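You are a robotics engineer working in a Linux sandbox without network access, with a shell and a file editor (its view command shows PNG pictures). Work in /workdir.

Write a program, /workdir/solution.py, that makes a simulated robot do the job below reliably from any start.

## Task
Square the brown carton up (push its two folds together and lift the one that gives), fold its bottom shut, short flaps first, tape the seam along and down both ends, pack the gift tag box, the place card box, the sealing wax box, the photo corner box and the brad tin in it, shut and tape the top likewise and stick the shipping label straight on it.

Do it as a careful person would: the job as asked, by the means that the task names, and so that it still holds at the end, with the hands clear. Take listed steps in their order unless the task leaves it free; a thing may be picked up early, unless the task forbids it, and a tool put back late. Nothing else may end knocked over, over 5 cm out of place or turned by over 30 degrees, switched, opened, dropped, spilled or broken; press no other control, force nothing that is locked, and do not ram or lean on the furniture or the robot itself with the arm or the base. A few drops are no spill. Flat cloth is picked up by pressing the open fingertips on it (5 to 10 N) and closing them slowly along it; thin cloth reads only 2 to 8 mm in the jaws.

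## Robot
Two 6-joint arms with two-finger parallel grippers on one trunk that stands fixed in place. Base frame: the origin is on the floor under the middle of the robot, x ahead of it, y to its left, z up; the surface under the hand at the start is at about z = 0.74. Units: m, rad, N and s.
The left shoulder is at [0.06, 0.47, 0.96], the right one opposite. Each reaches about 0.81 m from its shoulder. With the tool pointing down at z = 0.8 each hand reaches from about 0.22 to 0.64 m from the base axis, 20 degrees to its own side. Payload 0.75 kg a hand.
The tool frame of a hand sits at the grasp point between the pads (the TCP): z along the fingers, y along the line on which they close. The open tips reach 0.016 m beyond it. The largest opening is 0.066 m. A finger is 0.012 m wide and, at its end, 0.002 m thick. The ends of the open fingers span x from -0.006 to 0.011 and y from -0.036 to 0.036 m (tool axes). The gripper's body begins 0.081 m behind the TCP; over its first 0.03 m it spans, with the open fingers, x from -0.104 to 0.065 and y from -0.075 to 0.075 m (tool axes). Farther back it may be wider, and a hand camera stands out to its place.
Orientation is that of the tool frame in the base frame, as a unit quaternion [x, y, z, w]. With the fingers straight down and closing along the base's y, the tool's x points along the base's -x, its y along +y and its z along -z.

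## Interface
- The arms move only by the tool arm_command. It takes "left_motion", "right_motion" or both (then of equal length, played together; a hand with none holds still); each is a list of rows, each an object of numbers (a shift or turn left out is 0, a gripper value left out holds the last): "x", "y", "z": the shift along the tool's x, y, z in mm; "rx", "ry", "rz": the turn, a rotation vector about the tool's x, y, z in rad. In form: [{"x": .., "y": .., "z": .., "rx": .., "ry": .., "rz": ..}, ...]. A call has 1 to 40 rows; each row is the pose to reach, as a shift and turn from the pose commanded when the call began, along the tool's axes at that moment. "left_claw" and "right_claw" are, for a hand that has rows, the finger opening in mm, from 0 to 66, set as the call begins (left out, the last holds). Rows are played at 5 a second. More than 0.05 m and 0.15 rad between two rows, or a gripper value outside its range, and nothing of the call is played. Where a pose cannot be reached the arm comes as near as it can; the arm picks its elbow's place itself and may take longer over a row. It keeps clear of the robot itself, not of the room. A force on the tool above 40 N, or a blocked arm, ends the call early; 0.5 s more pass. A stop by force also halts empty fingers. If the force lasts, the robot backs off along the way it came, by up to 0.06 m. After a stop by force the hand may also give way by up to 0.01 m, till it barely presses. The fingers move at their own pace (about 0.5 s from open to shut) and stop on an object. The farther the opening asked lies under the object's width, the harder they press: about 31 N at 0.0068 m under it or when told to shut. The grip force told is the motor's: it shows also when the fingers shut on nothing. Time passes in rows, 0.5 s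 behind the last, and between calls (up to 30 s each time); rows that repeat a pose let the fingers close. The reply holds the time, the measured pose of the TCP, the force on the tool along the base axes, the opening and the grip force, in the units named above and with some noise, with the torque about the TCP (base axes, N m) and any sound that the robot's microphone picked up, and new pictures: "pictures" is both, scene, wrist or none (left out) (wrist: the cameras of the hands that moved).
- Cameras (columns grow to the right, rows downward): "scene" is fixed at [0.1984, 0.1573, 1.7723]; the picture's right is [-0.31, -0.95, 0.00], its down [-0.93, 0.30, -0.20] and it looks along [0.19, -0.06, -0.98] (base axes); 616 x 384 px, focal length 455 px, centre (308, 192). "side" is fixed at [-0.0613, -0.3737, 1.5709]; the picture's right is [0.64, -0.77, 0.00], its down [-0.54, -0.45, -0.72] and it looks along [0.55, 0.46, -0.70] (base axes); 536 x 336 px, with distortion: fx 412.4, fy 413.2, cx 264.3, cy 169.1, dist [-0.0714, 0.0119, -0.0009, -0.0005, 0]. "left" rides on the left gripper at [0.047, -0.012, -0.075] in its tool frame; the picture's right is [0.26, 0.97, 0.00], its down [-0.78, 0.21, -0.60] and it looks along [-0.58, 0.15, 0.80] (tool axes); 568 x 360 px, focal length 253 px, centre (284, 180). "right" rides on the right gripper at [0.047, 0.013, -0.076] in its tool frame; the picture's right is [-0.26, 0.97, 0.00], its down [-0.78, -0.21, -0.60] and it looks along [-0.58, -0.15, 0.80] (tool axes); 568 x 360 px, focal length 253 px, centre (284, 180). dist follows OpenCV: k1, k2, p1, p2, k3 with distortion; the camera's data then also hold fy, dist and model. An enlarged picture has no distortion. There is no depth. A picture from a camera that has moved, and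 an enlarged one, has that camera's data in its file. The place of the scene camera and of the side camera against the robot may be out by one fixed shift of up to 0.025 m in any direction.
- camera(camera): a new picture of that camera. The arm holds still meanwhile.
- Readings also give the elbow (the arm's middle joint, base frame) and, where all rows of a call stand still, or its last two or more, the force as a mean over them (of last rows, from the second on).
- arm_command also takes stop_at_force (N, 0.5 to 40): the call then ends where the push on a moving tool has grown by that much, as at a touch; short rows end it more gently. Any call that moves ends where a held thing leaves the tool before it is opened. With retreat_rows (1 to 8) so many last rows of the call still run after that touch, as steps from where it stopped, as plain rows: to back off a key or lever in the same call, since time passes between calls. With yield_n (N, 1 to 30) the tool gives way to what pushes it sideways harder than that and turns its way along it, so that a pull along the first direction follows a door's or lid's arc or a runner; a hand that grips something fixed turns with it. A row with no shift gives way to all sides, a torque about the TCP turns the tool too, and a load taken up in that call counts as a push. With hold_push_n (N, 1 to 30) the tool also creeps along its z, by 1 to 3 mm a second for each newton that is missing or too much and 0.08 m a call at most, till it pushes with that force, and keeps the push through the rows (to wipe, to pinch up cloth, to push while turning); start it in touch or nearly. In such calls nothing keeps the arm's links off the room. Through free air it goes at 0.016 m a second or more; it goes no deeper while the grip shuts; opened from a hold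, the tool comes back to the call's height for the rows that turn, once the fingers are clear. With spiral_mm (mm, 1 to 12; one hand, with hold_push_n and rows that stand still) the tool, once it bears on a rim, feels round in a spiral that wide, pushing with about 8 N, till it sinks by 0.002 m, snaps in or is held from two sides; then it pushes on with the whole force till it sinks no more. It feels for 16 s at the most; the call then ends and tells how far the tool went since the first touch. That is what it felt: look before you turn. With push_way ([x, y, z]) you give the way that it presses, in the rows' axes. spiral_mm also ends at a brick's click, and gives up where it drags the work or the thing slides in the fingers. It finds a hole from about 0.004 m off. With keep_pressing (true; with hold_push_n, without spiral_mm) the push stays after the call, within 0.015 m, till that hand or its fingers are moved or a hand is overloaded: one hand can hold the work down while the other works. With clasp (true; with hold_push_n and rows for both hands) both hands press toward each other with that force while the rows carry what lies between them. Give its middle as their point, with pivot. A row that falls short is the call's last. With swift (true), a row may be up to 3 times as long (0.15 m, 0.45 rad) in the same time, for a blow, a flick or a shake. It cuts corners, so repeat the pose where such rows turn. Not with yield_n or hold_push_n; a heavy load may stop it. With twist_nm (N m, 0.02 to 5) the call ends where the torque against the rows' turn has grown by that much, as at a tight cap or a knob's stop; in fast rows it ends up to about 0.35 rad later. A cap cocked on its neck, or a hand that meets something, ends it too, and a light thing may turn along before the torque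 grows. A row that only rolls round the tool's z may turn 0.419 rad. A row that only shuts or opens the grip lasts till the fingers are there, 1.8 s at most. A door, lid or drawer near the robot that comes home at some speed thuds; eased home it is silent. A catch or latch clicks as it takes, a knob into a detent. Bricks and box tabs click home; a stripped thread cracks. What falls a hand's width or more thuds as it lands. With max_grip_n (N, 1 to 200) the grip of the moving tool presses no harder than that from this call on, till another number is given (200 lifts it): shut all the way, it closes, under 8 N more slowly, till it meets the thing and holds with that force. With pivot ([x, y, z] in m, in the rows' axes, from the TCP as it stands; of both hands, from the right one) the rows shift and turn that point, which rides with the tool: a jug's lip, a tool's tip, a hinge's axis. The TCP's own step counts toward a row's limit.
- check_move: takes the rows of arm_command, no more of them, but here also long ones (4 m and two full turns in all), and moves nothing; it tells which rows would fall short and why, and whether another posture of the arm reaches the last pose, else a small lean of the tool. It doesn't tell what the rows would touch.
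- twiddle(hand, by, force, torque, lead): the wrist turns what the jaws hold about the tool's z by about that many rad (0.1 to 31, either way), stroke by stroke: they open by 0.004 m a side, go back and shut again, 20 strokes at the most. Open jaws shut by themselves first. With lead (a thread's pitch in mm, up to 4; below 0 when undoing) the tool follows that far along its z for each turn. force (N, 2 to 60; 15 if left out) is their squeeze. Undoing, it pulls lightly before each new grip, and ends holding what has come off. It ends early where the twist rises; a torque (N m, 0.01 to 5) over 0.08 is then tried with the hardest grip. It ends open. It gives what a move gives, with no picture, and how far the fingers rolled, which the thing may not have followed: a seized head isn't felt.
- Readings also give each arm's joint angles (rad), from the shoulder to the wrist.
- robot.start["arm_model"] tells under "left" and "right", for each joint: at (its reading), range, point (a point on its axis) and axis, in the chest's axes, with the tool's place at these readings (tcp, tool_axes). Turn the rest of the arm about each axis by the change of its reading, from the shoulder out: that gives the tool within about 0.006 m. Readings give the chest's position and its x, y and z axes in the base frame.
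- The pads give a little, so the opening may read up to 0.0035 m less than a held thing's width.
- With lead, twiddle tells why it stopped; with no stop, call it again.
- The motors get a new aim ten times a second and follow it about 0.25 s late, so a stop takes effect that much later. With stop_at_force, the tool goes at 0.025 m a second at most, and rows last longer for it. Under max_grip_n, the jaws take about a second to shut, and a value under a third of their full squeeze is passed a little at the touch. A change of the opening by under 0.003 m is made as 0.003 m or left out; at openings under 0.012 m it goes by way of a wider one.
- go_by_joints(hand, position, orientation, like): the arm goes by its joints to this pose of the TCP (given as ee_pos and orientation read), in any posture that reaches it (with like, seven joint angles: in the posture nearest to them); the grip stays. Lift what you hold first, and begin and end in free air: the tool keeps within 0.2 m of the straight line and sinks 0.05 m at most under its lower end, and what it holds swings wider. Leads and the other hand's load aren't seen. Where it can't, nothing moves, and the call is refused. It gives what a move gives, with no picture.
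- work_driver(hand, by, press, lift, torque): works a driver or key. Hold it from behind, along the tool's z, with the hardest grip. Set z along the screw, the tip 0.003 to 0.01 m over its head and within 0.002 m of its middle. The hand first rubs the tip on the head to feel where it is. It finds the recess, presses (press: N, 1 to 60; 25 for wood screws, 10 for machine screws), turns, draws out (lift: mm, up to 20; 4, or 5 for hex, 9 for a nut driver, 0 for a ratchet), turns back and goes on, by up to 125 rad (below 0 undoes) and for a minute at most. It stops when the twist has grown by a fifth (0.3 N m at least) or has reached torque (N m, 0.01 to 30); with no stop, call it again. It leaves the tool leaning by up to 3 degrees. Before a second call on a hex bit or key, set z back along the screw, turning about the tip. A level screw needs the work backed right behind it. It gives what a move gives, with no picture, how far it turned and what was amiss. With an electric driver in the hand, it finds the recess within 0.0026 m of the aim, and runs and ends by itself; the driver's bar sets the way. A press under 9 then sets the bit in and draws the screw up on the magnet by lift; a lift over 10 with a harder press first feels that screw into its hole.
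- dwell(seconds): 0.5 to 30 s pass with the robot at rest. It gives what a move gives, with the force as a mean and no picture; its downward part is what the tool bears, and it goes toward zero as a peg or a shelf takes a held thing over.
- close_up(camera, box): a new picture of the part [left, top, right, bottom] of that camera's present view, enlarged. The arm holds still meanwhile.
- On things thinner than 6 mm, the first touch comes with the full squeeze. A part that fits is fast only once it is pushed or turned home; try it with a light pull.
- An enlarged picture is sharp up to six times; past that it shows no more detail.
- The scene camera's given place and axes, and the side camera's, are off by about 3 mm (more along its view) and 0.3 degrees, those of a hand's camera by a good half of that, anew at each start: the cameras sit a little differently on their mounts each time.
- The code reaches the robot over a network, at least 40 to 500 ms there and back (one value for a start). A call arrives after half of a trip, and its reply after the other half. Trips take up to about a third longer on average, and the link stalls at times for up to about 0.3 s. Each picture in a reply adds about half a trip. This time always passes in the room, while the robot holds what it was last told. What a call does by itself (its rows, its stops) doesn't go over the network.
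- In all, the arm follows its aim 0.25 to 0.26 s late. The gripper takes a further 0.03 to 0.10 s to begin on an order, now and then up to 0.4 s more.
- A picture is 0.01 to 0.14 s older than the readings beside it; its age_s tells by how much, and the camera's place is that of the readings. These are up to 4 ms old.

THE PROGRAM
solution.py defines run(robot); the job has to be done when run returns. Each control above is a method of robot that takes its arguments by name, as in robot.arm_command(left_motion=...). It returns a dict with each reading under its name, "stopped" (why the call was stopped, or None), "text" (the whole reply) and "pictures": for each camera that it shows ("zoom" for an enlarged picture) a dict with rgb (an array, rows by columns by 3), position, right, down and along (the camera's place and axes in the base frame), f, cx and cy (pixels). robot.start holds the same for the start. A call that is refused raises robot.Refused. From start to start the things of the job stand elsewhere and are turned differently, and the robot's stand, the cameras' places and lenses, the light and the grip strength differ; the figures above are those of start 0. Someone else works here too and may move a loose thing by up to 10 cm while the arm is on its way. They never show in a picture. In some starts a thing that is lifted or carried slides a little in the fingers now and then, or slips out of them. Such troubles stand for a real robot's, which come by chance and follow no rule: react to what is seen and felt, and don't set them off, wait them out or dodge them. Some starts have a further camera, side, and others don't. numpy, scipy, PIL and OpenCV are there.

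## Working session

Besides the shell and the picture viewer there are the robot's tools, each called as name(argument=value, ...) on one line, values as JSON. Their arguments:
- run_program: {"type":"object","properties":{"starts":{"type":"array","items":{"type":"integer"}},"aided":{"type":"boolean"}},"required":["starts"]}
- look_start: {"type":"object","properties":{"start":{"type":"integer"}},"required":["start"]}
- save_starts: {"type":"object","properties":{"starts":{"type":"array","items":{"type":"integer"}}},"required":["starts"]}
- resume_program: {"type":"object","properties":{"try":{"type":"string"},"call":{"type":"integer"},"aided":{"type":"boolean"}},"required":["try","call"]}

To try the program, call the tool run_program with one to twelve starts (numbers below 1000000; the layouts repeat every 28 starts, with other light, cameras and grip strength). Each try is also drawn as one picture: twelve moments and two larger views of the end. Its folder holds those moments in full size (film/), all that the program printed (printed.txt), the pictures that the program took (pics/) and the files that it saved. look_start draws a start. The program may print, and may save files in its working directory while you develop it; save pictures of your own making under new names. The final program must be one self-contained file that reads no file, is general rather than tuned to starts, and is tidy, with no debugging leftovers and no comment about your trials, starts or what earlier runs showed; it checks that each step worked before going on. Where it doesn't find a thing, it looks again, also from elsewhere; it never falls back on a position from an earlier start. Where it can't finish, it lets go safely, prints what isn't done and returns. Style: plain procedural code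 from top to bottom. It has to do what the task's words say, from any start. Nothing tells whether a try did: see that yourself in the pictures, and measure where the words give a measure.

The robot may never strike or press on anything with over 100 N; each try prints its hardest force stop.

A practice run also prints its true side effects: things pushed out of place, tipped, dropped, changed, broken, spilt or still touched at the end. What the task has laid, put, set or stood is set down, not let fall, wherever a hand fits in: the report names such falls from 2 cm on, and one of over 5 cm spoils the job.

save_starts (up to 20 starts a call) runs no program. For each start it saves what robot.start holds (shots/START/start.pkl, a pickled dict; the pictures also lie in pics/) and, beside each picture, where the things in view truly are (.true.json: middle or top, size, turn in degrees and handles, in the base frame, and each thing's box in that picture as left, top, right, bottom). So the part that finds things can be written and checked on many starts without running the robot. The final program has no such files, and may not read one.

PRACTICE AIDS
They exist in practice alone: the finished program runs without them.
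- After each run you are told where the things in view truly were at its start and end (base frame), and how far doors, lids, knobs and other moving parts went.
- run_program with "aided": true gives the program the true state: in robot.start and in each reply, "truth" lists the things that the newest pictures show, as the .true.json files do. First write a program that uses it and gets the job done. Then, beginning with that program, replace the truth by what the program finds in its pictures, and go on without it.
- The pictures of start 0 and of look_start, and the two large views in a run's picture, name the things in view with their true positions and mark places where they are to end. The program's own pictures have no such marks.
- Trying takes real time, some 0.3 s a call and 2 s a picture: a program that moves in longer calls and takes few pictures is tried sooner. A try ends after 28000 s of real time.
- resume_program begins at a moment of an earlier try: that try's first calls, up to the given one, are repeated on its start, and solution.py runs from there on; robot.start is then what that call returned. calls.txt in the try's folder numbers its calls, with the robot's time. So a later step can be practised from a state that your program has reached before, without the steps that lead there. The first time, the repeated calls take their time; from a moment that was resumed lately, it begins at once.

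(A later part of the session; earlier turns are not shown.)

```bash
cd /workdir; ls; wc -l src/*.py; cat mk
```

```text
__pycache__
dev
lg
lq
mc
mk
pics
runs
sh
shots
sm
solution.py
src
src_bak_128
start0
tmp
   195 src/p1_core.py
   365 src/p2_motion.py
   280 src/p3_camera.py
   332 src/p4_seeing.py
   351 src/p5_carton.py
    88 src/p6_flaps.py
   528 src/p7_taping.py
   244 src/p8_packing.py
    54 src/p9_run.py
  2437 total
#!/bin/bash
# ./mk final | ./mk [until: stage name or number of steps]   (dev build; resume finds its mark by the clock)
cd /workdir
if [ "$1" = final ]; then cat src/p*.py > solution.py
else cat src/p*.py dev/dbg.py > solution.py; [ -f tmp/extra.py ] && cat tmp/extra.py >> solution.py; echo "UNTIL = '$1'" >> solution.py; fi
python3 -m py_compile solution.py && python3 -m pyflakes solution.py 2>/dev/null | grep -v "imported but unused\|redefinition" | head; true
```

```bash
cd /workdir; cat src/p5_carton.py
```

```text
# ------------------------------------------------------------------ squaring and turning the carton

PLACE = {}      # where on the table each part of the job is done


def come_near(ways, opening):
    """Bring both hands to the start of their ways, which is in free air."""
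    for hand, way in ways.items():
        approach(hand, way)
    jaws(left=opening, right=opening)


def still_there(within=0.012):
    """See whether the carton has stayed where it was, and the hands near it did not have to leave for that look."""
    before, hands = SPOT['carton'], [aim(hand) for hand in SIDE]
    return apart(see_carton(), before) < within and np.allclose(hands, [aim(hand) for hand in SIDE])


def come_to_carton(plan, opening):
    """Bring both hands to the start of the ways that the plan gives for the carton's spot, again if it is moved meanwhile."""
    for _ in range(4):
        ways = plan(SPOT['carton'][:3])
        come_near(ways, opening)
        if still_there():
            return ways
    raise Failed('the carton keeps being moved')


def rise(*hands, by=0.1):
    for hand in hands:
        push(hand, np.zeros(3))
    go(**{hand: shifted(aim(hand), by * Z) for hand in hands})


def nudge(hand, start, move, name):
    """Come down beside a thing with shut fingertips, and push them along this move."""
    points = [start + 0.12 * Z, start, start + move, start + 0.6 * move + 0.12 * Z]
    ways = [[tip(p, tool(bearing(start - SHOULDER[hand]) + turn, tilt)) for p in points] for tilt in (5, 20, 35, 50) for turn in (0, -40, 40)]
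    way = max(ways, key=lambda way: min(spare(hand, way, 0, (name,)), spare(hand, way[:2], 0), 0.08))
    if room(hand, way[1:2], 0) < -0.002:
        raise Failed(f'there is no room for a hand beside the {name}')
    approach(hand, way, 0)
    go(0.008, **{hand: way[1:3]})
    go(**{hand: way[3]})
    park(hand)


def clasp(spot, across, z, turned, off):
    """Both hands flat on the carton's end walls, so far off them, having turned it away from the robot by so much."""
    a = heading(spot[2])
    forth = rot(a, turned * DEG) @ heading(spot[2] - 90)
    poses = {}
    for hand, side in SIDE.items():
        R = frame(-side * a * np.cos(10 * DEG) + forth * np.sin(10 * DEG), forth)
        poses[hand] = pose(at(spot, side * (LENGTH / 2 + off), across, z) - R @ [-0.004, 0, 0.015], R)
    return poses


def clasp_spare(spot, across, z):
    ways = together([clasp(spot, across, z, 0, 0.02), clasp(spot, across, z, 0, -0.008), clasp(spot, across, 0.915, 90, 0)])
    return min(spare(hand, way, 0.046, ('carton',)) for hand, way in ways.items())


def plan_middle():
    """Choose the place between the tray and the tape gun where the carton is turned over."""
    near = max(STATE['mat'][0] - MAT_SIZE[0] / 2 + 0.08, 0.4)
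    spots = [np.array([x, SPOT['tray'][1] - y, 90]) for x in near + np.arange(0, 0.07, 0.02) for y in np.arange(0.24, 0.33, 0.01)]
    PLACE['middle'] = max(spots, key=lambda spot: clasp_spare(spot, 0, 0.853) - 0.5 * spot[0])


def floor_room(spot):
    """How far the carton would be from the other things if it stood at this spot."""
    a, b = (0.185, 0.123) if STATE['stance'] == 'flat' else (LENGTH / 2, BREADTH / 2)
    return clearance(apply(placed(spot), shell((-a, a), (-b, b), (0.745, 0.746), 0.03)), ('table', 'carton'))


def floor_path(goal):
    """Spots from the carton's place to the goal that keep it clear of the other things."""
    spot, t = SPOT['carton'][:3], np.linspace(0, 1, 9)[:, None]
    paths = [spot + (goal - spot) * np.minimum(1, t * pace) for pace in ([1, 1, 1], [1, 1, 2], [2, 2, 1])]
    return max(paths, key=lambda path: min(0.02, *map(floor_room, path[1:])))


def slide_flat(goal):
    """Press two fingertips on the flat carton and slide it to the goal."""
    path, ways = floor_path(goal), {}
    for hand, side in SIDE.items():
        points = [at(step, 0.07 * side, 0, TABLE + 0.014) for step in path]
        points = [points[0] + 0.06 * Z, points[0] + 0.012 * Z] + points
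        ways[hand] = choose(hand, [[touch(p, tool(bearing(points[6] - SHOULDER[hand]) + turn, tilt)) for p in points]
                                   for tilt in (25, 35, 45) for turn in (0, 20 * side)], 0, ('table', 'carton'))
        approach(hand, ways[hand])
    jaws(left=0, right=0)
    if not still_there():
        return
    go(**{hand: way[1] for hand, way in ways.items()})
    for hand in SIDE:
        push(hand, -6 * Z)
    go(0.008, **{hand: way[2] for hand, way in ways.items()})
    go(0.012, **{hand: way[3:] for hand, way in ways.items()})
    behind = {hand: (aim(hand) - actual(hand))[:3, 3] * [1, 1, 0] for hand in SIDE}
    go(0.012, **{hand: shifted(aim(hand), np.clip(behind[hand], -0.015, 0.015)) for hand in SIDE})
    rise(*SIDE, by=0.08)
    expect_carton('flat', goal)


def fold_tool(spot, hand, tilt, turn=0):
    return tool(spot[2] + 90 + 90 * SIDE[hand] + turn, tilt, -90 * SIDE[hand])


def folds(spot, angle, squeeze=0.0, slid=0.0, height=0.749, slopes=(0.2, 0.2)):
    """Where the fingertips hold the two folds with the walls at this angle, if they aim into them by squeeze, at these slopes."""
    across, sunk = -0.025 - squeeze / 2, np.interp(angle, (20, 60, 100, 130), (0, 0.005, 0.005, 0))
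    low = TABLE + np.interp(angle, (25, 70), (0.0025, 0.0055))
    high = max(height, 0.7435 - sunk + 0.15 * np.sin(angle * DEG))
    return dict(left=at(spot, 0.18 + slid - squeeze, across, low + squeeze * slopes[0]),
                right=at(spot, -0.042 + slid + squeeze - 0.15 * np.cos(angle * DEG), across, high + squeeze * slopes[1]))


def fold_ways(spot, hand, angle=0, wide=0.012):
    """Ways for a hand to come down beside its fold; the left one so wide of it."""
    p = folds(spot, angle, -0.012 * (angle > 0))[hand] + wide * (hand == 'left') * heading(spot[2])
    return [[tip(p + up * Z, fold_tool(spot, hand, tilt, turn)) for up in (0.08, 0.014, 0)]
            for turn in (0, 15 * SIDE[hand]) for tilt in ((33, 30) if hand == 'left' else (30, 26))]


def squaring_spare(spot):
    """What there is to spare in opening the carton out at this spot, and in clasping it afterward."""
    opened = np.r_[at(spot, 0.06 + drift_for(spot), 0, 0)[:2], spot[2]]
    clasping = [spare(hand, [T], 0.046, ('carton',)) + 0.05 for hand, T in clasp(opened, 0, 0.853, 0, 0.02).items()]
    return [8 * floor_room(spot)] + clasping + [max(spare(hand, way[2:], 0, ('table', 'carton')) for way in fold_ways(spot, hand)[1::2])
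                                                for hand in SIDE]


def drift_for(spot):
    """How far the carton is slid to the right while it opens, so that it ends up in the middle."""
    return np.clip(PLACE['middle'][1] - spot[1] - 0.07, -0.06, 0)


def open_out(height, wide):
    """Push the two folds together, lift the right one, which gives, and take it well over the top, as it springs back."""
    spot, start = SPOT['carton'][:3], SPOT['carton'][3] * (STATE['stance'] == 'lying')
    if start:
        spot = np.r_[at(spot, 0.075 * np.cos(start * DEG) - 0.07, 0, 0)[:2], spot[2]]
    a, drift, slopes = heading(spot[2]), drift_for(spot) * (start < 60), [0.2, 0.2]
    ways = {hand: choose(hand, fold_ways(spot, hand, start, wide), 0, ('table', 'carton'), 0.04) for hand in SIDE}
    high = choose('right', [[tip(folds(spot, angle, 0, drift)['right'], fold_tool(spot, 'right', 45, turn)) for angle in (90, 140)]
                            for turn in (0, -15, -30)], 0, ('carton',))[0]

    def hands(angles, squeezes):
        stations = []
        for angle, squeeze in np.broadcast(angles, squeezes):
            points = folds(spot, angle, squeeze / 1000, drift * np.interp(angle, (60, 90), (0, 1)), height + 0.0008, slopes)
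            lean = between(ways['right'][-1], high, np.interp(angle, (max(start, 30), 130), (0, 1)))
            stations.append(dict(left=tip(points['left'], ways['left'][-1][:3, :3]), right=tip(points['right'], lean[:3, :3])))
        return together(stations)

    def span():
        return np.linalg.norm(fingertip('left') - fingertip('right'))

    def withdraw():
        go(0.006, **hands([0], -8))
        go(0.01, **{hand: [aim(hand) @ pose(-0.03 * Z), shifted(aim(hand) @ pose(-0.03 * Z), 0.06 * Z)] for hand in SIDE})

    approach('left', ways['left'])
    approach('right', ways['right'] + hands([90, 140], 0)['right'])
    jaws(left=0, right=0)
    if not still_there():
        return
    go(0.015, **{hand: way[1] for hand, way in ways.items()})
    let_down(0.005, left=ways['left'][2], right=hands([start], -12 * (start > 0))['right'][0])
    if not start:
        if fingertip('left')[2] > TABLE + 0.006:
            return rise(*SIDE, by=0.08)
        slopes[:] = min(0.2, 0.8 * sag('left', -a) - 0.2), 0.8 * sag('right', a) - 0.17
        go(0.004, left=hands([0], 4)['left'])
        go(0.005, **hands([0], 14))
        for _ in range(2):
            miss = height + 0.0005 - fingertip('right')[2]
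            if abs(miss) < 0.0016:
                break
            go(0.005, **hands([0], 2))
            slopes[1] += np.clip(miss / 0.014, -0.25, 0.25)
            down = hands([0], 0)['right'][0]
            go(0.005, right=[shifted(down, -0.003 * a), shifted(down, 0.014 * Z - 0.003 * a)])
            let_down(0.005, right=down)
            go(0.005, **hands([0], 14))
        flat = span()
        go(0.01, **hands([4, 6, 8, 10, 12, 15, 18, 21, 25], [15, 16, 17, 18, 18, 15, 12, 10, 8]))
        if not 0.004 < flat - span() < 0.015:
            go(0.01, **hands([15, 8, 3, 0], [10, 10, 10, 6]))
            return withdraw()
    expect_carton('lying', np.r_[at(spot, 0.06 + drift, 0, 0)[:2], spot[2]], wall=80)
    go(0.012, **hands(np.r_[np.arange(start or 29, 94, 3), 95], 4))
    go(0.02, left=[shifted(aim('left'), 0.01 * a + 0.03 * Z), shifted(aim('left'), 0.14 * a + 0.18 * Z)])
    go(0.015, right=hands([*range(100, 141, 5), 140, *range(135, 94, -5)], 2)['right']
       + [shifted(hands([92], 0)['right'][0], 0.05 * Z - 0.02 * a)])


def stands_open():
    """See how the carton is: flat, partly open, or well open, which is what this tells."""
    if STATE['stance'] == 'lying':
        seen = see_carton(walls=(80, 55, 30, 8))
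        if seen[3] > 10:
            return seen[3] > 70
        expect_carton('flat', seen)
    see_carton()
    return False


def square_up():
    plan_middle()
    x = PLACE['middle'][0]
    goal = best_plan(lambda spot: squaring_spare(spot) + [0.25 - 0.014 * abs(spot[2] - 90), 0.2 - 3 * abs(spot[0] - x)],
                     [(x + dx, SPOT['tray'][1] - y, turn) for dx in (-0.02, 0.01) for y in (0.32, 0.34) for turn in (84, 90, 96)],
                     [0.015, 0.01, 4])
    enough = min(0.04, min(squaring_spare(goal)) - 0.03)
    for height, wide in zip((0.749, 0.749, 0.7503, 0.7477, 0.749, 0.7515, 0.7465, 0.749), (0.012, 0.018, 0.018, 0.012) * 2):
        if stands_open():
            return
        for _ in range(4 * (STATE['stance'] == 'flat')):
            if apart(SPOT['carton'], goal) < 0.008 or apart(SPOT['carton'], goal) < 0.03 and min(squaring_spare(SPOT['carton'][:3])) > enough:
                break
            slide_flat(goal)
            see_carton()
        open_out(height, wide)
        park()
    raise Failed('the carton did not open out')


def rests(stance, spot):
    """See whether the carton now rests in this way, near this spot, rather than as it did."""
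    picture = look_at(around(spot, 0.24, 0.97), 0)
    guesses = {STATE['stance']: SPOT['carton'], stance: np.r_[spot, 90, np.zeros(4)]}
    fits = {name: fit_carton([picture], name, guess, 0.12, 18) for name, guess in guesses.items()}
    best = max(fits, key=lambda name: fits[name][2])
    expect_carton(best, fits[best][0], guesses[best][4:], guesses[best][3])
    see_carton()
    return best == stance


def turn_over(stance, across, z, goal, goal_z, top):
    """Clasp the carton by its end walls and give it a quarter turn into this stance. The goal is where the clasped points end up."""
    def plan(spot):
        lean = max(0, BREADTH / 4 * np.cos(SPOT['carton'][3] * DEG)) * (STATE['stance'] == 'lying')
        start = np.r_[at(spot, -lean, across, 0)[:2], spot[2]]
        return together([clasp(start, 0, z + up, 0, off) for up, off in ((0.12, 0.036 + lean), (0, 0.02 + lean), (0, -0.008))]
                        + [clasp(start + (goal - start) * t / 90, 0, top, t, -0.008) for t in range(0, 91, 5)]
                        + [clasp(goal, 0, goal_z + up, 90, off) for up, off in ((0, -0.008), (0, 0.025), (0.13, 0.04))])

    if STATE.pop('turning', False) and rests(stance, PLACE['middle']):
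        return
    left, right = come_to_carton(plan, 0.046).values()
    go(0.02, left=left[1], right=right[1])
    settle(*SIDE)
    if any(map(blocked, SIDE)):
        go(0.01, **{hand: aim(hand) @ pose(-0.02 * Z) for hand in SIDE})
        raise Failed('something is in the way beside the carton')
    STATE['turning'] = True
    for step, part in (0.005, slice(2, 3)), (0.015, slice(3, -3)), (0.008, slice(-3, -1)), (0.03, slice(-1, None)):
        go(step, left=left[part], right=right[part])
    park()
    del STATE['turning']
    if not rests(stance, PLACE['middle']):
        raise Failed('the carton did not turn over')


def shove(by):
    """Push the lying carton along the table with one hand's fingertips, so far to the left."""
    spot, hand = SPOT['carton'][:3], 'right' if by > 0 else 'left'
    side = SIDE[hand]
    wall = side * LENGTH / 2 - 0.06 * np.cos(SPOT['carton'][3] * DEG)
    way = choose(hand, [[tip(at(spot, wall + shift, 0, z), tool(spot[2] + 90 + 90 * side + turn, tilt))
                         for shift, z in ((0.025 * side, 0.92), (0.025 * side, 0.775), (by, 0.775), (by + 0.03 * side, 0.79), (by + 0.03 * side, 0.92))]
                        for tilt in (40, 50) for turn in (0, 20 * side)], 0, ('carton',))
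    approach(hand, way, 0)
    if still_there():
        go(0.02, **{hand: way[1]})
        go(0.01, **{hand: way[2:]})
        expect_carton('lying', np.r_[at(spot, by, 0, 0)[:2], spot[2]], wall=SPOT['carton'][3])
    park(hand)
    see_carton()


def stand_on_top():
    goal = PLACE['middle']
    for _ in range(3 * ('turning' not in STATE)):
        spot = SPOT['carton'][:3]
        by = (goal - spot)[:2] @ heading(spot[2])[:2]
        if abs(by) < 0.015 or min(spare(hand, [T], 0.046, ('carton',)) for hand, T in clasp(spot, 0, 0.853, 0, 0.02).items()) > -0.02:
            break
        shove(by)
    turn_over('inverted', 0, 0.853, goal + [0.025, 0, 0], 0.864, 0.92)


def swinging_ways(hand, spot, end, line, reach, count=2):
    """Ways for shut fingertips to push a wall round, ahead of its middle, then close in on it and shift it to the end spot."""
    side, turn = SIDE[hand], end[2] - spot[2]
    stations = [(0, 0, 0.02, 0.05), (0, 0, 0.02, 0), *[(t, 0, 0.003, 0) for t in np.linspace(0, 1, count)],
                (1, 0, -0.004, 0), (1, 1, -0.004, 0), (1, 1, 0.02, 0), (1, 1, 0.02, 0.05)]

    def fingers(turned, shift, off, up, tilt, follow):
        now, lead = line + turned * turn, np.clip((1 - turned) * turn, -22, 22)
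        p = on_top(spot + shift * (end - spot), 0, 0, up - 0.022) + side * (reach + off) / np.cos(lead * DEG) * heading(now + lead)
        return tip(p, tool(follow * (now - 90) - 90 * side, tilt))

    return [[fingers(*station, tilt, follow) for station in stations] for follow in (0.5, 0.3) for tilt in (45, 38, 55)]


def best_stroke(goal):
    """Of the strokes that the arms can make: how much nearer the best brings the carton to the goal, its ways, and where it ends."""
    spot, strokes = SPOT['carton'][:3], [(0, None, None)]
    for quarter, reach in ((0, LENGTH / 2), (90, BREADTH / 2)):
        line = (spot[2] + quarter) % 180
        for part in (1, 0.5, 0) * int(abs(line - 90) < 62):
            turn = part * (np.clip(line + goal[2] - spot[2], 36, 144) - line)
            along = heading(line + turn)
            end = spot + along * (along @ (goal - spot)) + turn * Z
            ways = {hand: choose(hand, swinging_ways(hand, spot, end, line, reach, 19), 0, ('carton',)) for hand in SIDE}
            if all(ease(hand, way)[1] is not None for hand, way in ways.items()):
                strokes.append((apart(spot, goal) - apart(end, goal), ways, end))
                break
    return max(strokes, key=lambda stroke: stroke[0])


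def swing_to(goal):
    """Take the carton between two fingertips and turn it, stroke by stroke, until it stands at the goal."""
    for _ in range(9):
        gain, ways, end = best_stroke(goal)
        if gain < 0.014:
            return park()
        come_near(ways, 0)
        if not still_there():
            continue
        go(**{hand: way[1] for hand, way in ways.items()})
        go(0.006, **{hand: way[2] for hand, way in ways.items()})
        go(0.012, **{hand: way[3:] for hand, way in ways.items()})
        expect_carton(STATE['stance'], end)
        see_carton()
    raise Failed('the carton could not be turned round')


def stand_upright():
    goal = PLACE['middle']
    if STATE['stance'] == 'inverted':
        if 'turning' not in STATE:
            swing_to(goal)
        turn_over('on its side', -0.03, 0.864, goal + [0.02, 0, 0], 0.8465, 0.915)
    turn_over('upright', -0.033, 0.851, goal + [0.0325, 0, 0], 0.824, 0.9)
```

```bash
cd /workdir; cat src/p4_seeing.py
```

```text
# ------------------------------------------------------------------ seeing

SPOT = {}       # for each thing, where it was last seen: x, y and turn in degrees
PALETTE = dict(grey=(0.04, -0.08), card=(0.26, -0.4), wood=(0.53, -0.63), orange=(0.45, -1.0), mat=(-0.35, -0.27),
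               green=(-0.17, -0.36), pink=(0.21, -0.03), red=(0.85, -0.2), blue=(-0.22, 0.24))
# For each thing to pack: length, width, height and the colours of its box.
ITEMS = {'place card box': (0.095, 0.055, 0.03, 'pink red'), 'gift tag box': (0.09, 0.052, 0.028, 'green mat'),
         'sealing wax box': (0.1, 0.04, 0.024, 'red'), 'photo corner box': (0.06, 0.045, 0.026, 'blue'),
         'brad tin': (0.046, 0.046, 0.022, 'card wood orange')}
TRAY_FLOOR, LABEL_HEIGHT = 0.745, 0.815
LABEL_MATCH = 0.48      # more than for other things, as the empty feeder matches in part
LENGTH, BREADTH, HEIGHT, FLAP = 0.227, 0.153, 0.096, (0.076, 0.072)
# For each way the carton rests: the turn of its axes (length, breadth, toward the open end), its middle's height,
# and how far the flaps of the other end are shut.
STANCES = {'lying': (rot(X, -np.pi / 2), 0.8175, 0), 'inverted': (np.eye(3), 0.864, 0),
           'on its side': (rot(X, -np.pi / 2), 0.8175, 90), 'upright': (np.eye(3), 0.791, 90)}


def share(picture, names):
    """For each pixel, how far it has one of the named colours, from 0 to 1."""
    if 'shares' not in picture:
        red, blue, light = colours(picture)
        far = np.array([(red - r) ** 2 + (blue - b) ** 2 for r, b in PALETTE.values()])
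        weight = np.exp((far.min(0) - far) / 0.015)
        lit = np.clip((light - 3.2) / 0.4, 0, 1)
        shares = picture['shares'] = dict(zip(PALETTE, weight / weight.sum(0) * lit))
        bright = np.clip((light - 4.75) / 0.3, 0, 1)
        shares['white'] = shares['grey'] * bright
        shares['dark'] = 1 - lit + (shares['grey'] + shares['pink']) * (1 - bright)
        shares['pink'] = shares['pink'] * bright
    return sum(picture['shares'][name] for name in names.split())


def clue(picture, names):
    """For each pixel: 1 where it has one of these colours, -1 where it hasn't, 0 where the robot may hide it."""
    return 2 * share(picture, names) - 1 + (0 if 'dark' in names else share(picture, 'dark'))


def paint(picture, parts):
    """An image of which part shows where. A part is (number, points of a convex body); later ones cover earlier ones."""
    image = np.zeros(picture['rgb'].shape[:2], np.uint8)
    for number, points in parts:
        cv2.fillConvexPoly(image, cv2.convexHull(np.round(16 * project(picture, points)).astype(np.int32)), number, shift=4)
    return image


def agreement(picture, parts, clues):
    """How well the parts agree with the clues, one for each number: in sum, and as a mean from -1 to 1."""
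    image = paint(picture, parts)
    u, v, w, h = cv2.boundingRect(image)
    image = image[v:v + h, u:u + w]
    total = sum(float(field[v:v + h, u:u + w][image == k + 1].sum()) for k, field in enumerate(clues))
    return total, total / max(np.count_nonzero(image), 1)


def climb(score, x, steps, rounds=5):
    """Search from x for the highest score, in ever finer steps."""
    x = np.array(x, float)
    best = score(x)
    for moves in (np.diag(steps)[np.flatnonzero(steps)] / 2 ** k for k in range(rounds)):
        for _ in range(15):
            start = x
            for move in list(moves) + [None]:
                for trial in [2 * x - start] if move is None else [x + move, x - move]:
                    value = score(trial)
                    if value > best:
                        best, x = value, trial
                        break
            if x is start:
                break
    return x


def on_plane(picture, pixels, z):
    """The points at this height that show at these pixels."""
    C = picture['pose']
    d = ((np.asarray(pixels) - picture['centre']) / picture['f']) @ C[:3, :2].T + C[:3, 2]
    return C[:3, 3] + d * (z - C[2, 3]) / np.minimum(d[..., 2:], -0.01)


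def scan(picture, model, clues, guess, reach, turns):
    """The place within reach of the guess, and the turn, at which a model agrees best with the clues."""
    found = []
    small = [cv2.resize(field.astype(np.float32), None, fx=0.5, fy=0.5, interpolation=cv2.INTER_AREA) for field in clues]
    z = np.mean(model(guess)[-1][1][:, 2])
    middle = on_plane(picture, np.array(picture['rgb'].shape[1::-1]) / 2, z)
    for turn in turns:
        image = paint(picture, model(np.r_[middle[:2], guess[2] + turn, guess[3:]]))[::2, ::2]
        u, v, w, h = cv2.boundingRect(image)
        anchor = np.clip((project(picture, middle) / 2 - [u, v]).astype(int), 0, [w - 1, h - 1])
        score = sum(cv2.filter2D(field, -1, (image[v:v + h, u:u + w] == k + 1).astype(np.float32), anchor=tuple(anchor.tolist()),
                                 borderType=cv2.BORDER_CONSTANT) for k, field in enumerate(small))
        spots = on_plane(picture, 2 * np.stack(np.indices(score.shape)[::-1], -1), z)[..., :2]
        score[np.linalg.norm(spots - guess[:2], axis=2) > reach] = -1e9
        found.append((score.max(), np.r_[spots.reshape(-1, 2)[score.argmax()], guess[2] + turn, guess[3:]]))
    return max(found, key=lambda option: option[0])[1]


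def disc(x, y, radius, heights):
    return np.array([[x + radius * np.cos(a), y + radius * np.sin(a), z] for a in np.arange(16) * np.pi / 8 for z in heights])


def shape_of(name):
    """A thing's parts in its own frame, and the colours that they show in."""
    if name == 'tape gun':
        return [(1, corners((-0.19, -0.062), (-0.037, -0.017), (0.757, 0.781))), (2, disc(0, 0, 0.053, (0.748, 0.797))),
                (1, disc(0, 0, 0.037, (0.798,)))], ['blue', 'orange wood card']
    if name == 'label':
        return [(1, corners((-0.025, 0.08), (-0.052, 0.052), (LABEL_HEIGHT,))),
                (2, corners((-0.057, 0.057), (-0.038, 0.038), (LABEL_HEIGHT,)))], ['dark', 'white']
    if name == 'stuck label':
        top = STANCES['upright'][1] + HEIGHT / 2 + 0.002
        return [(1, corners((-0.07, 0.07), (-0.051, 0.051), (top,))),
                (2, corners((-0.057, 0.057), (-0.038, 0.038), (top,)))], ['card wood orange', 'white']
    if name == 'tray':
        return [(1, corners((-0.145, 0.145), (-0.1, 0.1), (TABLE, 0.751)))], ['card white pink red blue green']
    length, breadth, height, paints = ITEMS[name]
    a, b, top = length / 2, breadth / 2, TRAY_FLOOR + height
    if length == breadth:
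        return [(1, disc(0, 0, a + 0.003, (top,))), (2, disc(0, 0, a - 0.0055, (top,)))], [paints, 'white']
    return [(1, corners((-a, a), (-b, b), (TRAY_FLOOR, top))),
            (2, corners((0.0065 - a, a - 0.0065), (0.0065 - b, b - 0.0065), (top,)))], [paints, 'white']


def unhidden(picture):
    """The pixels that the carton does not cover."""
    return paint(picture, carton_parts(STATE['stance'], SPOT['carton']) if picture['camera'] == 'scene' and 'carton' in SPOT else []) == 0


def find(name, picture, guess, reach=0.0, swing=0):
    """Where a thing is in a picture, within reach and swing of the guess, and how well it matches there."""
    parts, paints = shape_of(name)
    clues = [clue(picture, names) * (unhidden(picture) if name in ITEMS else 1) for names in paints]

    def model(spot):
        return [(number, apply(placed(spot), points)) for number, points in parts]

    if reach:
        guess = scan(picture, model, clues, np.array(guess, float), reach, np.arange(-swing, swing + 1, 8))
    spot = climb(lambda x: agreement(picture, model(x), clues)[0], guess, [0.004, 0.004, 4 * (name != 'brad tin')])
    return spot, agreement(picture, model(spot), clues)[1]


def around(spot, reach, top=0.8):
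    return corners(spot[0] + np.array([-reach, reach]), spot[1] + np.array([-reach, reach]), (TABLE, top))


def part_of(spot, x, y, a, b, top, turn=0):
    """A box to keep clear of, given in the frame of a thing."""
    return (*apply(placed(spot), [x, y, 0])[:2], spot[2] + turn), a, b, top


def bounding(spot, points):
    """The box round these points that is lined up with a spot."""
    points = apply(inverse(placed(spot)), points)
    low, high = points.min(0), points.max(0)
    return part_of(spot, *(low + high)[:2] / 2, *(high - low)[:2] / 2, high[2])


def remember(name, spot):
    SPOT[name] = np.array(spot, float)
    if name == 'tape gun':
        BLOCKS[name] = [part_of(spot, 0, 0, 0.052, 0.022, 0.802, turn) for turn in (0, 45, 90, 135)] + [
            part_of(spot, 0.075, -0.043, 0.045, 0.03, 0.798), part_of(spot, -0.126, -0.027, 0.066, 0.012, 0.784)]
    elif name == 'label':
        BLOCKS['feeder'] = [part_of(spot, 0.026, 0, 0.062, 0.062, LABEL_HEIGHT)]
    elif name == 'tray':
        BLOCKS[name] = [part_of(spot, 0, 0, 0.145, 0.1, 0.752)]
    else:
        length, breadth, height, _ = ITEMS[name]
        BLOCKS[name] = [part_of(spot, 0, 0, length / 2, breadth / 2, TRAY_FLOOR + height)]


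def look_down(spot):
    """A picture of the table round a spot, from the camera of the hand on that side."""
    hand = 'left' if spot[1] > 0 else 'right'
    turn = bearing(np.r_[spot[:2], 0] - SHOULDER[hand])
    if len(ARM[hand]['held']):
        return CAMERA['scene']['whole']
    approach(hand, choose(hand, [[tip(np.r_[spot[:2], 0.97] - back * heading(turn), tool(turn, tilt))]
                                 for back, tilt in ((0.02, -10), (0.06, 0), (0.12, 15), (0.22, 35))], 0.066), 0.066)
    return take(hand)


def glance(name, guess, reach, swing):
    """Where the scene camera shows a thing, seen first widely and then close up, and how well it matches there."""
    body = np.vstack([points for _, points in shape_of(name)[0]])
    spot = find(name, look_at(around(guess, reach + np.abs(body[:, :2]).max() / 2), 0), guess, reach, swing)[0]
    return find(name, look_at(apply(placed(spot), body), 0.04), spot, 0.03, 8)


def look_for(name, guess=None, reach=0.13, swing=40):
    """Find a thing with the scene camera, if need be with the hands away, and then with a hand's camera."""
    guess, enough = SPOT[name] if guess is None else guess, LABEL_MATCH if name == 'label' else 0.3
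    for wider in (0, 0.1):
        spot, match = glance(name, guess, reach + wider, swing)
        if match > enough:
            return remember(name, spot)
        park(*[hand for hand in SIDE if not len(ARM[hand]['held'])])
    for step in (0, 0), (0, 0.08), (0, -0.08), (0.08, 0), (-0.08, 0):
        spot = find(name, look_down(np.add(guess[:2], step)), guess, reach + 0.05, swing)[0]
        spot, match = find(name, look_down(spot), spot, 0.03, 16)
        if match > enough:
            return remember(name, spot)
    raise Failed(f'the {name} is not to be seen')


def apart(a, b):
    """How far two spots are from each other, a degree counting as 2 mm."""
    return np.linalg.norm(np.subtract(a[:2], b[:2])) + 0.002 * abs(a[2] - b[2])


def still_in_view(name, hand):
    """From over a thing, see whether it has stayed where it was: with the hand's camera or, in doubt, the scene camera."""
    before = SPOT[name]
    for look in (lambda: take(hand), lambda: look_at(around(before, 0.1), 0)):
        spot, match = find(name, look(), before)
        along, across, _ = np.abs(apply(inverse(placed(before)), np.r_[spot[:2], 0]))
        if match > 0.15 and along < 0.012 and across < 0.005 and abs(spot[2] - before[2]) < 8:
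            return True
    return False


def find_leaflet():
    """Keep clear of the leaflet that stands on the far side of the mat: all that is white there."""
    mat = STATE['mat']
    picture = CAMERA['scene']['whole']
    spots = corners(mat[0] + np.arange(0.05, 0.3, 0.005), mat[1] + np.arange(-0.24, 0.24, 0.005), (TABLE,))
    white = spots[sample(picture, ndimage.minimum_filter(share(picture, 'white'), 3), spots) > 0.5]
    if len(white) < 50:
        return
    near, turn = max((np.percentile((white[:, :2] - mat) @ heading(t)[:2], 0.5), t) for t in range(-30, 31, 3))
    BLOCKS['leaflet'] = [part_of((*mat, turn), near + 0.1 + 0.3 * rise, 0, 0.1, 0.22, TABLE + rise + 0.09) for rise in (0, 0.09, 0.18)]


def carton_parts(stance, x):
    """The carton's panels. x holds its spot, the angle between its walls and how far each flap of the open end is shut."""
    if stance == 'flat':
        return [(1, apply(placed(x), corners((-0.185, 0.185), (-0.123, 0.123), (TABLE, TABLE + 0.009))))]
    axes, middle, shut = STANCES[stance]
    side = BREADTH * heading(min(x[3], 91) if stance == 'lying' else x[3])
    ring = np.array([-LENGTH * X - side, LENGTH * X - side, LENGTH * X + side, -LENGTH * X + side]) / 2
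    T = placed(x, middle - (stance == 'lying') * (BREADTH - side[1]) / 2) @ pose([0, 0, 0], axes)
    panels = []
    for k in range(4):
        edge = ring[[k, (k + 1) % 4]]
        inward = np.cross(Z, unit(edge[1] - edge[0]))
        hinge = edge + 0.004 * unit(edge[1] - edge[0]) * [[1], [-1]]
        panels.append(np.vstack([edge + HEIGHT / 2 * Z, edge - HEIGHT / 2 * Z]))
        for end, angle in ((1, x[4 + k] * DEG), (-1, shut * DEG)):
            out = FLAP[k % 2] * (end * Z * np.cos(angle) + inward * np.sin(angle))
            panels.append(np.vstack([hinge, hinge + out]) + end * HEIGHT / 2 * Z)
    return [(1, apply(T, panel)) for panel in panels]


def card_clue(picture):
    """Where a picture shows the carton. Before the mat, all that is brown is taken for it."""
    mat = paint(picture, [(1, corners(*[m + np.array([0.01 - s / 2, s / 2 - 0.01]) for m, s in zip(STATE['mat'], MAT_SIZE)], (TABLE,)))])
    others = paint(picture, [(1, apply(placed(spot), corners((-a - 0.004, a + 0.004), (-b - 0.004, b + 0.004), (TABLE, top))))
                             for name in ('tray', 'tape gun') for spot, a, b, top in BLOCKS.get(name, [])])
    first = CAMERA['scene']['whole']
    behind = sample(first, share(first, 'card'), on_plane(picture, np.stack(np.indices(mat.shape)[::-1], -1), TABLE))
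    brown = np.where(mat, share(picture, 'card wood orange'), share(picture, 'card') * (1 - behind) - 0.4 * share(picture, 'wood'))
    return brown * (others == 0) - share(picture, 'mat green blue') - 0.5 * share(picture, 'white')


def fit_carton(pictures, stance, guess, reach, swing):
    """The carton's spot, wall angle and flap angles in these pictures, and how well it matches there: as a mean and in sum."""
    clues = [[card_clue(picture)] for picture in pictures]
    area = sum(np.count_nonzero(paint(picture, carton_parts(stance, guess))) for picture in pictures)
    spread = np.array([10] + [20] * 4)

    def score(x):
        if abs(x[2] - guess[2]) > swing + 15:
            return -np.inf
        parts = carton_parts(stance, x)
        seen = sum(agreement(picture, parts, fields)[0] for picture, fields in zip(pictures, clues))
        return seen / area - 0.002 * np.sum(((x - guess)[3:] / spread) ** 2)

    x = guess
    if reach:
        x = scan(pictures[0], lambda y: carton_parts(stance, y), clues[0], guess, reach, np.arange(-swing, swing + 1, 6))
    x = climb(score, x, [0.008, 0.008, 4] + [0] * 5, 2)
    x = climb(score, x, [0.004, 0.004, 2] + [8 * (stance != 'flat')] * 5, 4)
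    total, match = agreement(pictures[0], carton_parts(stance, x), clues[0])
    return x, match, total


def at(spot, along, across, z):
    """A point given along the carton (to the left), across it (away from the robot) and by its height."""
    return np.r_[spot[:2], z] + along * heading(spot[2]) + across * heading(spot[2] - 90)


def expect_carton(stance, spot, flaps=None, wall=90):
    """Note how the carton rests. Its flaps count from the right-hand wall's end on: long, short, long, short."""
    SPOT['carton'] = np.r_[spot[:3], wall, SPOT['carton'][4:] if flaps is None else flaps]
    STATE['stance'] = stance
    BLOCKS['carton'] = [bounding(spot, np.vstack([points for _, points in carton_parts(stance, SPOT['carton'])]))]


def see_carton(reach=0.12, swing=18, walls=()):
    """Find the carton near where it is expected. Gives its spot, its walls' angle and its flaps' angles."""
    stance, guess = STATE['stance'], SPOT['carton']
    for wider in (0, 0.1):
        picture = look_at(around(guess, 0.14 + reach / 2 + wider, BLOCKS['carton'][0][3]), 0)
        seen, match, _ = max((fit_carton([picture], stance, np.r_[guess[:3], wall, guess[4:]], reach + wider, swing + 300 * wider)
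                              for wall in walls or guess[3:4]), key=lambda fit: fit[2])
        if np.linalg.norm((seen - guess)[:2]) > 0.04:
            picture = look_at(around(seen, 0.18, BLOCKS['carton'][0][3]), 0)
            seen, match, _ = fit_carton([picture], stance, np.r_[seen[:4], guess[4:]], 0, 0)
        if match > 0.2:
            expect_carton(stance, seen, wall=seen[3])
            return seen
        park(*[hand for hand in SIDE if not len(ARM[hand]['held'])])
    raise Failed('the carton is not to be seen')


def look_round():
    """Find all the things of the job."""
    x, y = STATE['mat']
    look_for('tape gun', (x, y - 0.28, 0), 0.2)
    look_for('label', (x - 0.05, y - 0.45, 0), 0.2, 56)
    picture = look_at(around((x - 0.03, y + 0.35), 0.2), 0)
    for name in ITEMS:
        remember(name, find(name, picture, (x - 0.03, y + 0.35, 0), 0.22, 40)[0])
    remember('tray', find('tray', picture, np.r_[np.median([SPOT[name][:2] for name in ITEMS], 0), 0], 0.08, 16)[0])
    find_leaflet()
    BLOCKS.pop('unknown', None)
    expect_carton('flat', (x - 0.04, y, 90), np.zeros(4))
    see_carton(0.2, 42)
```

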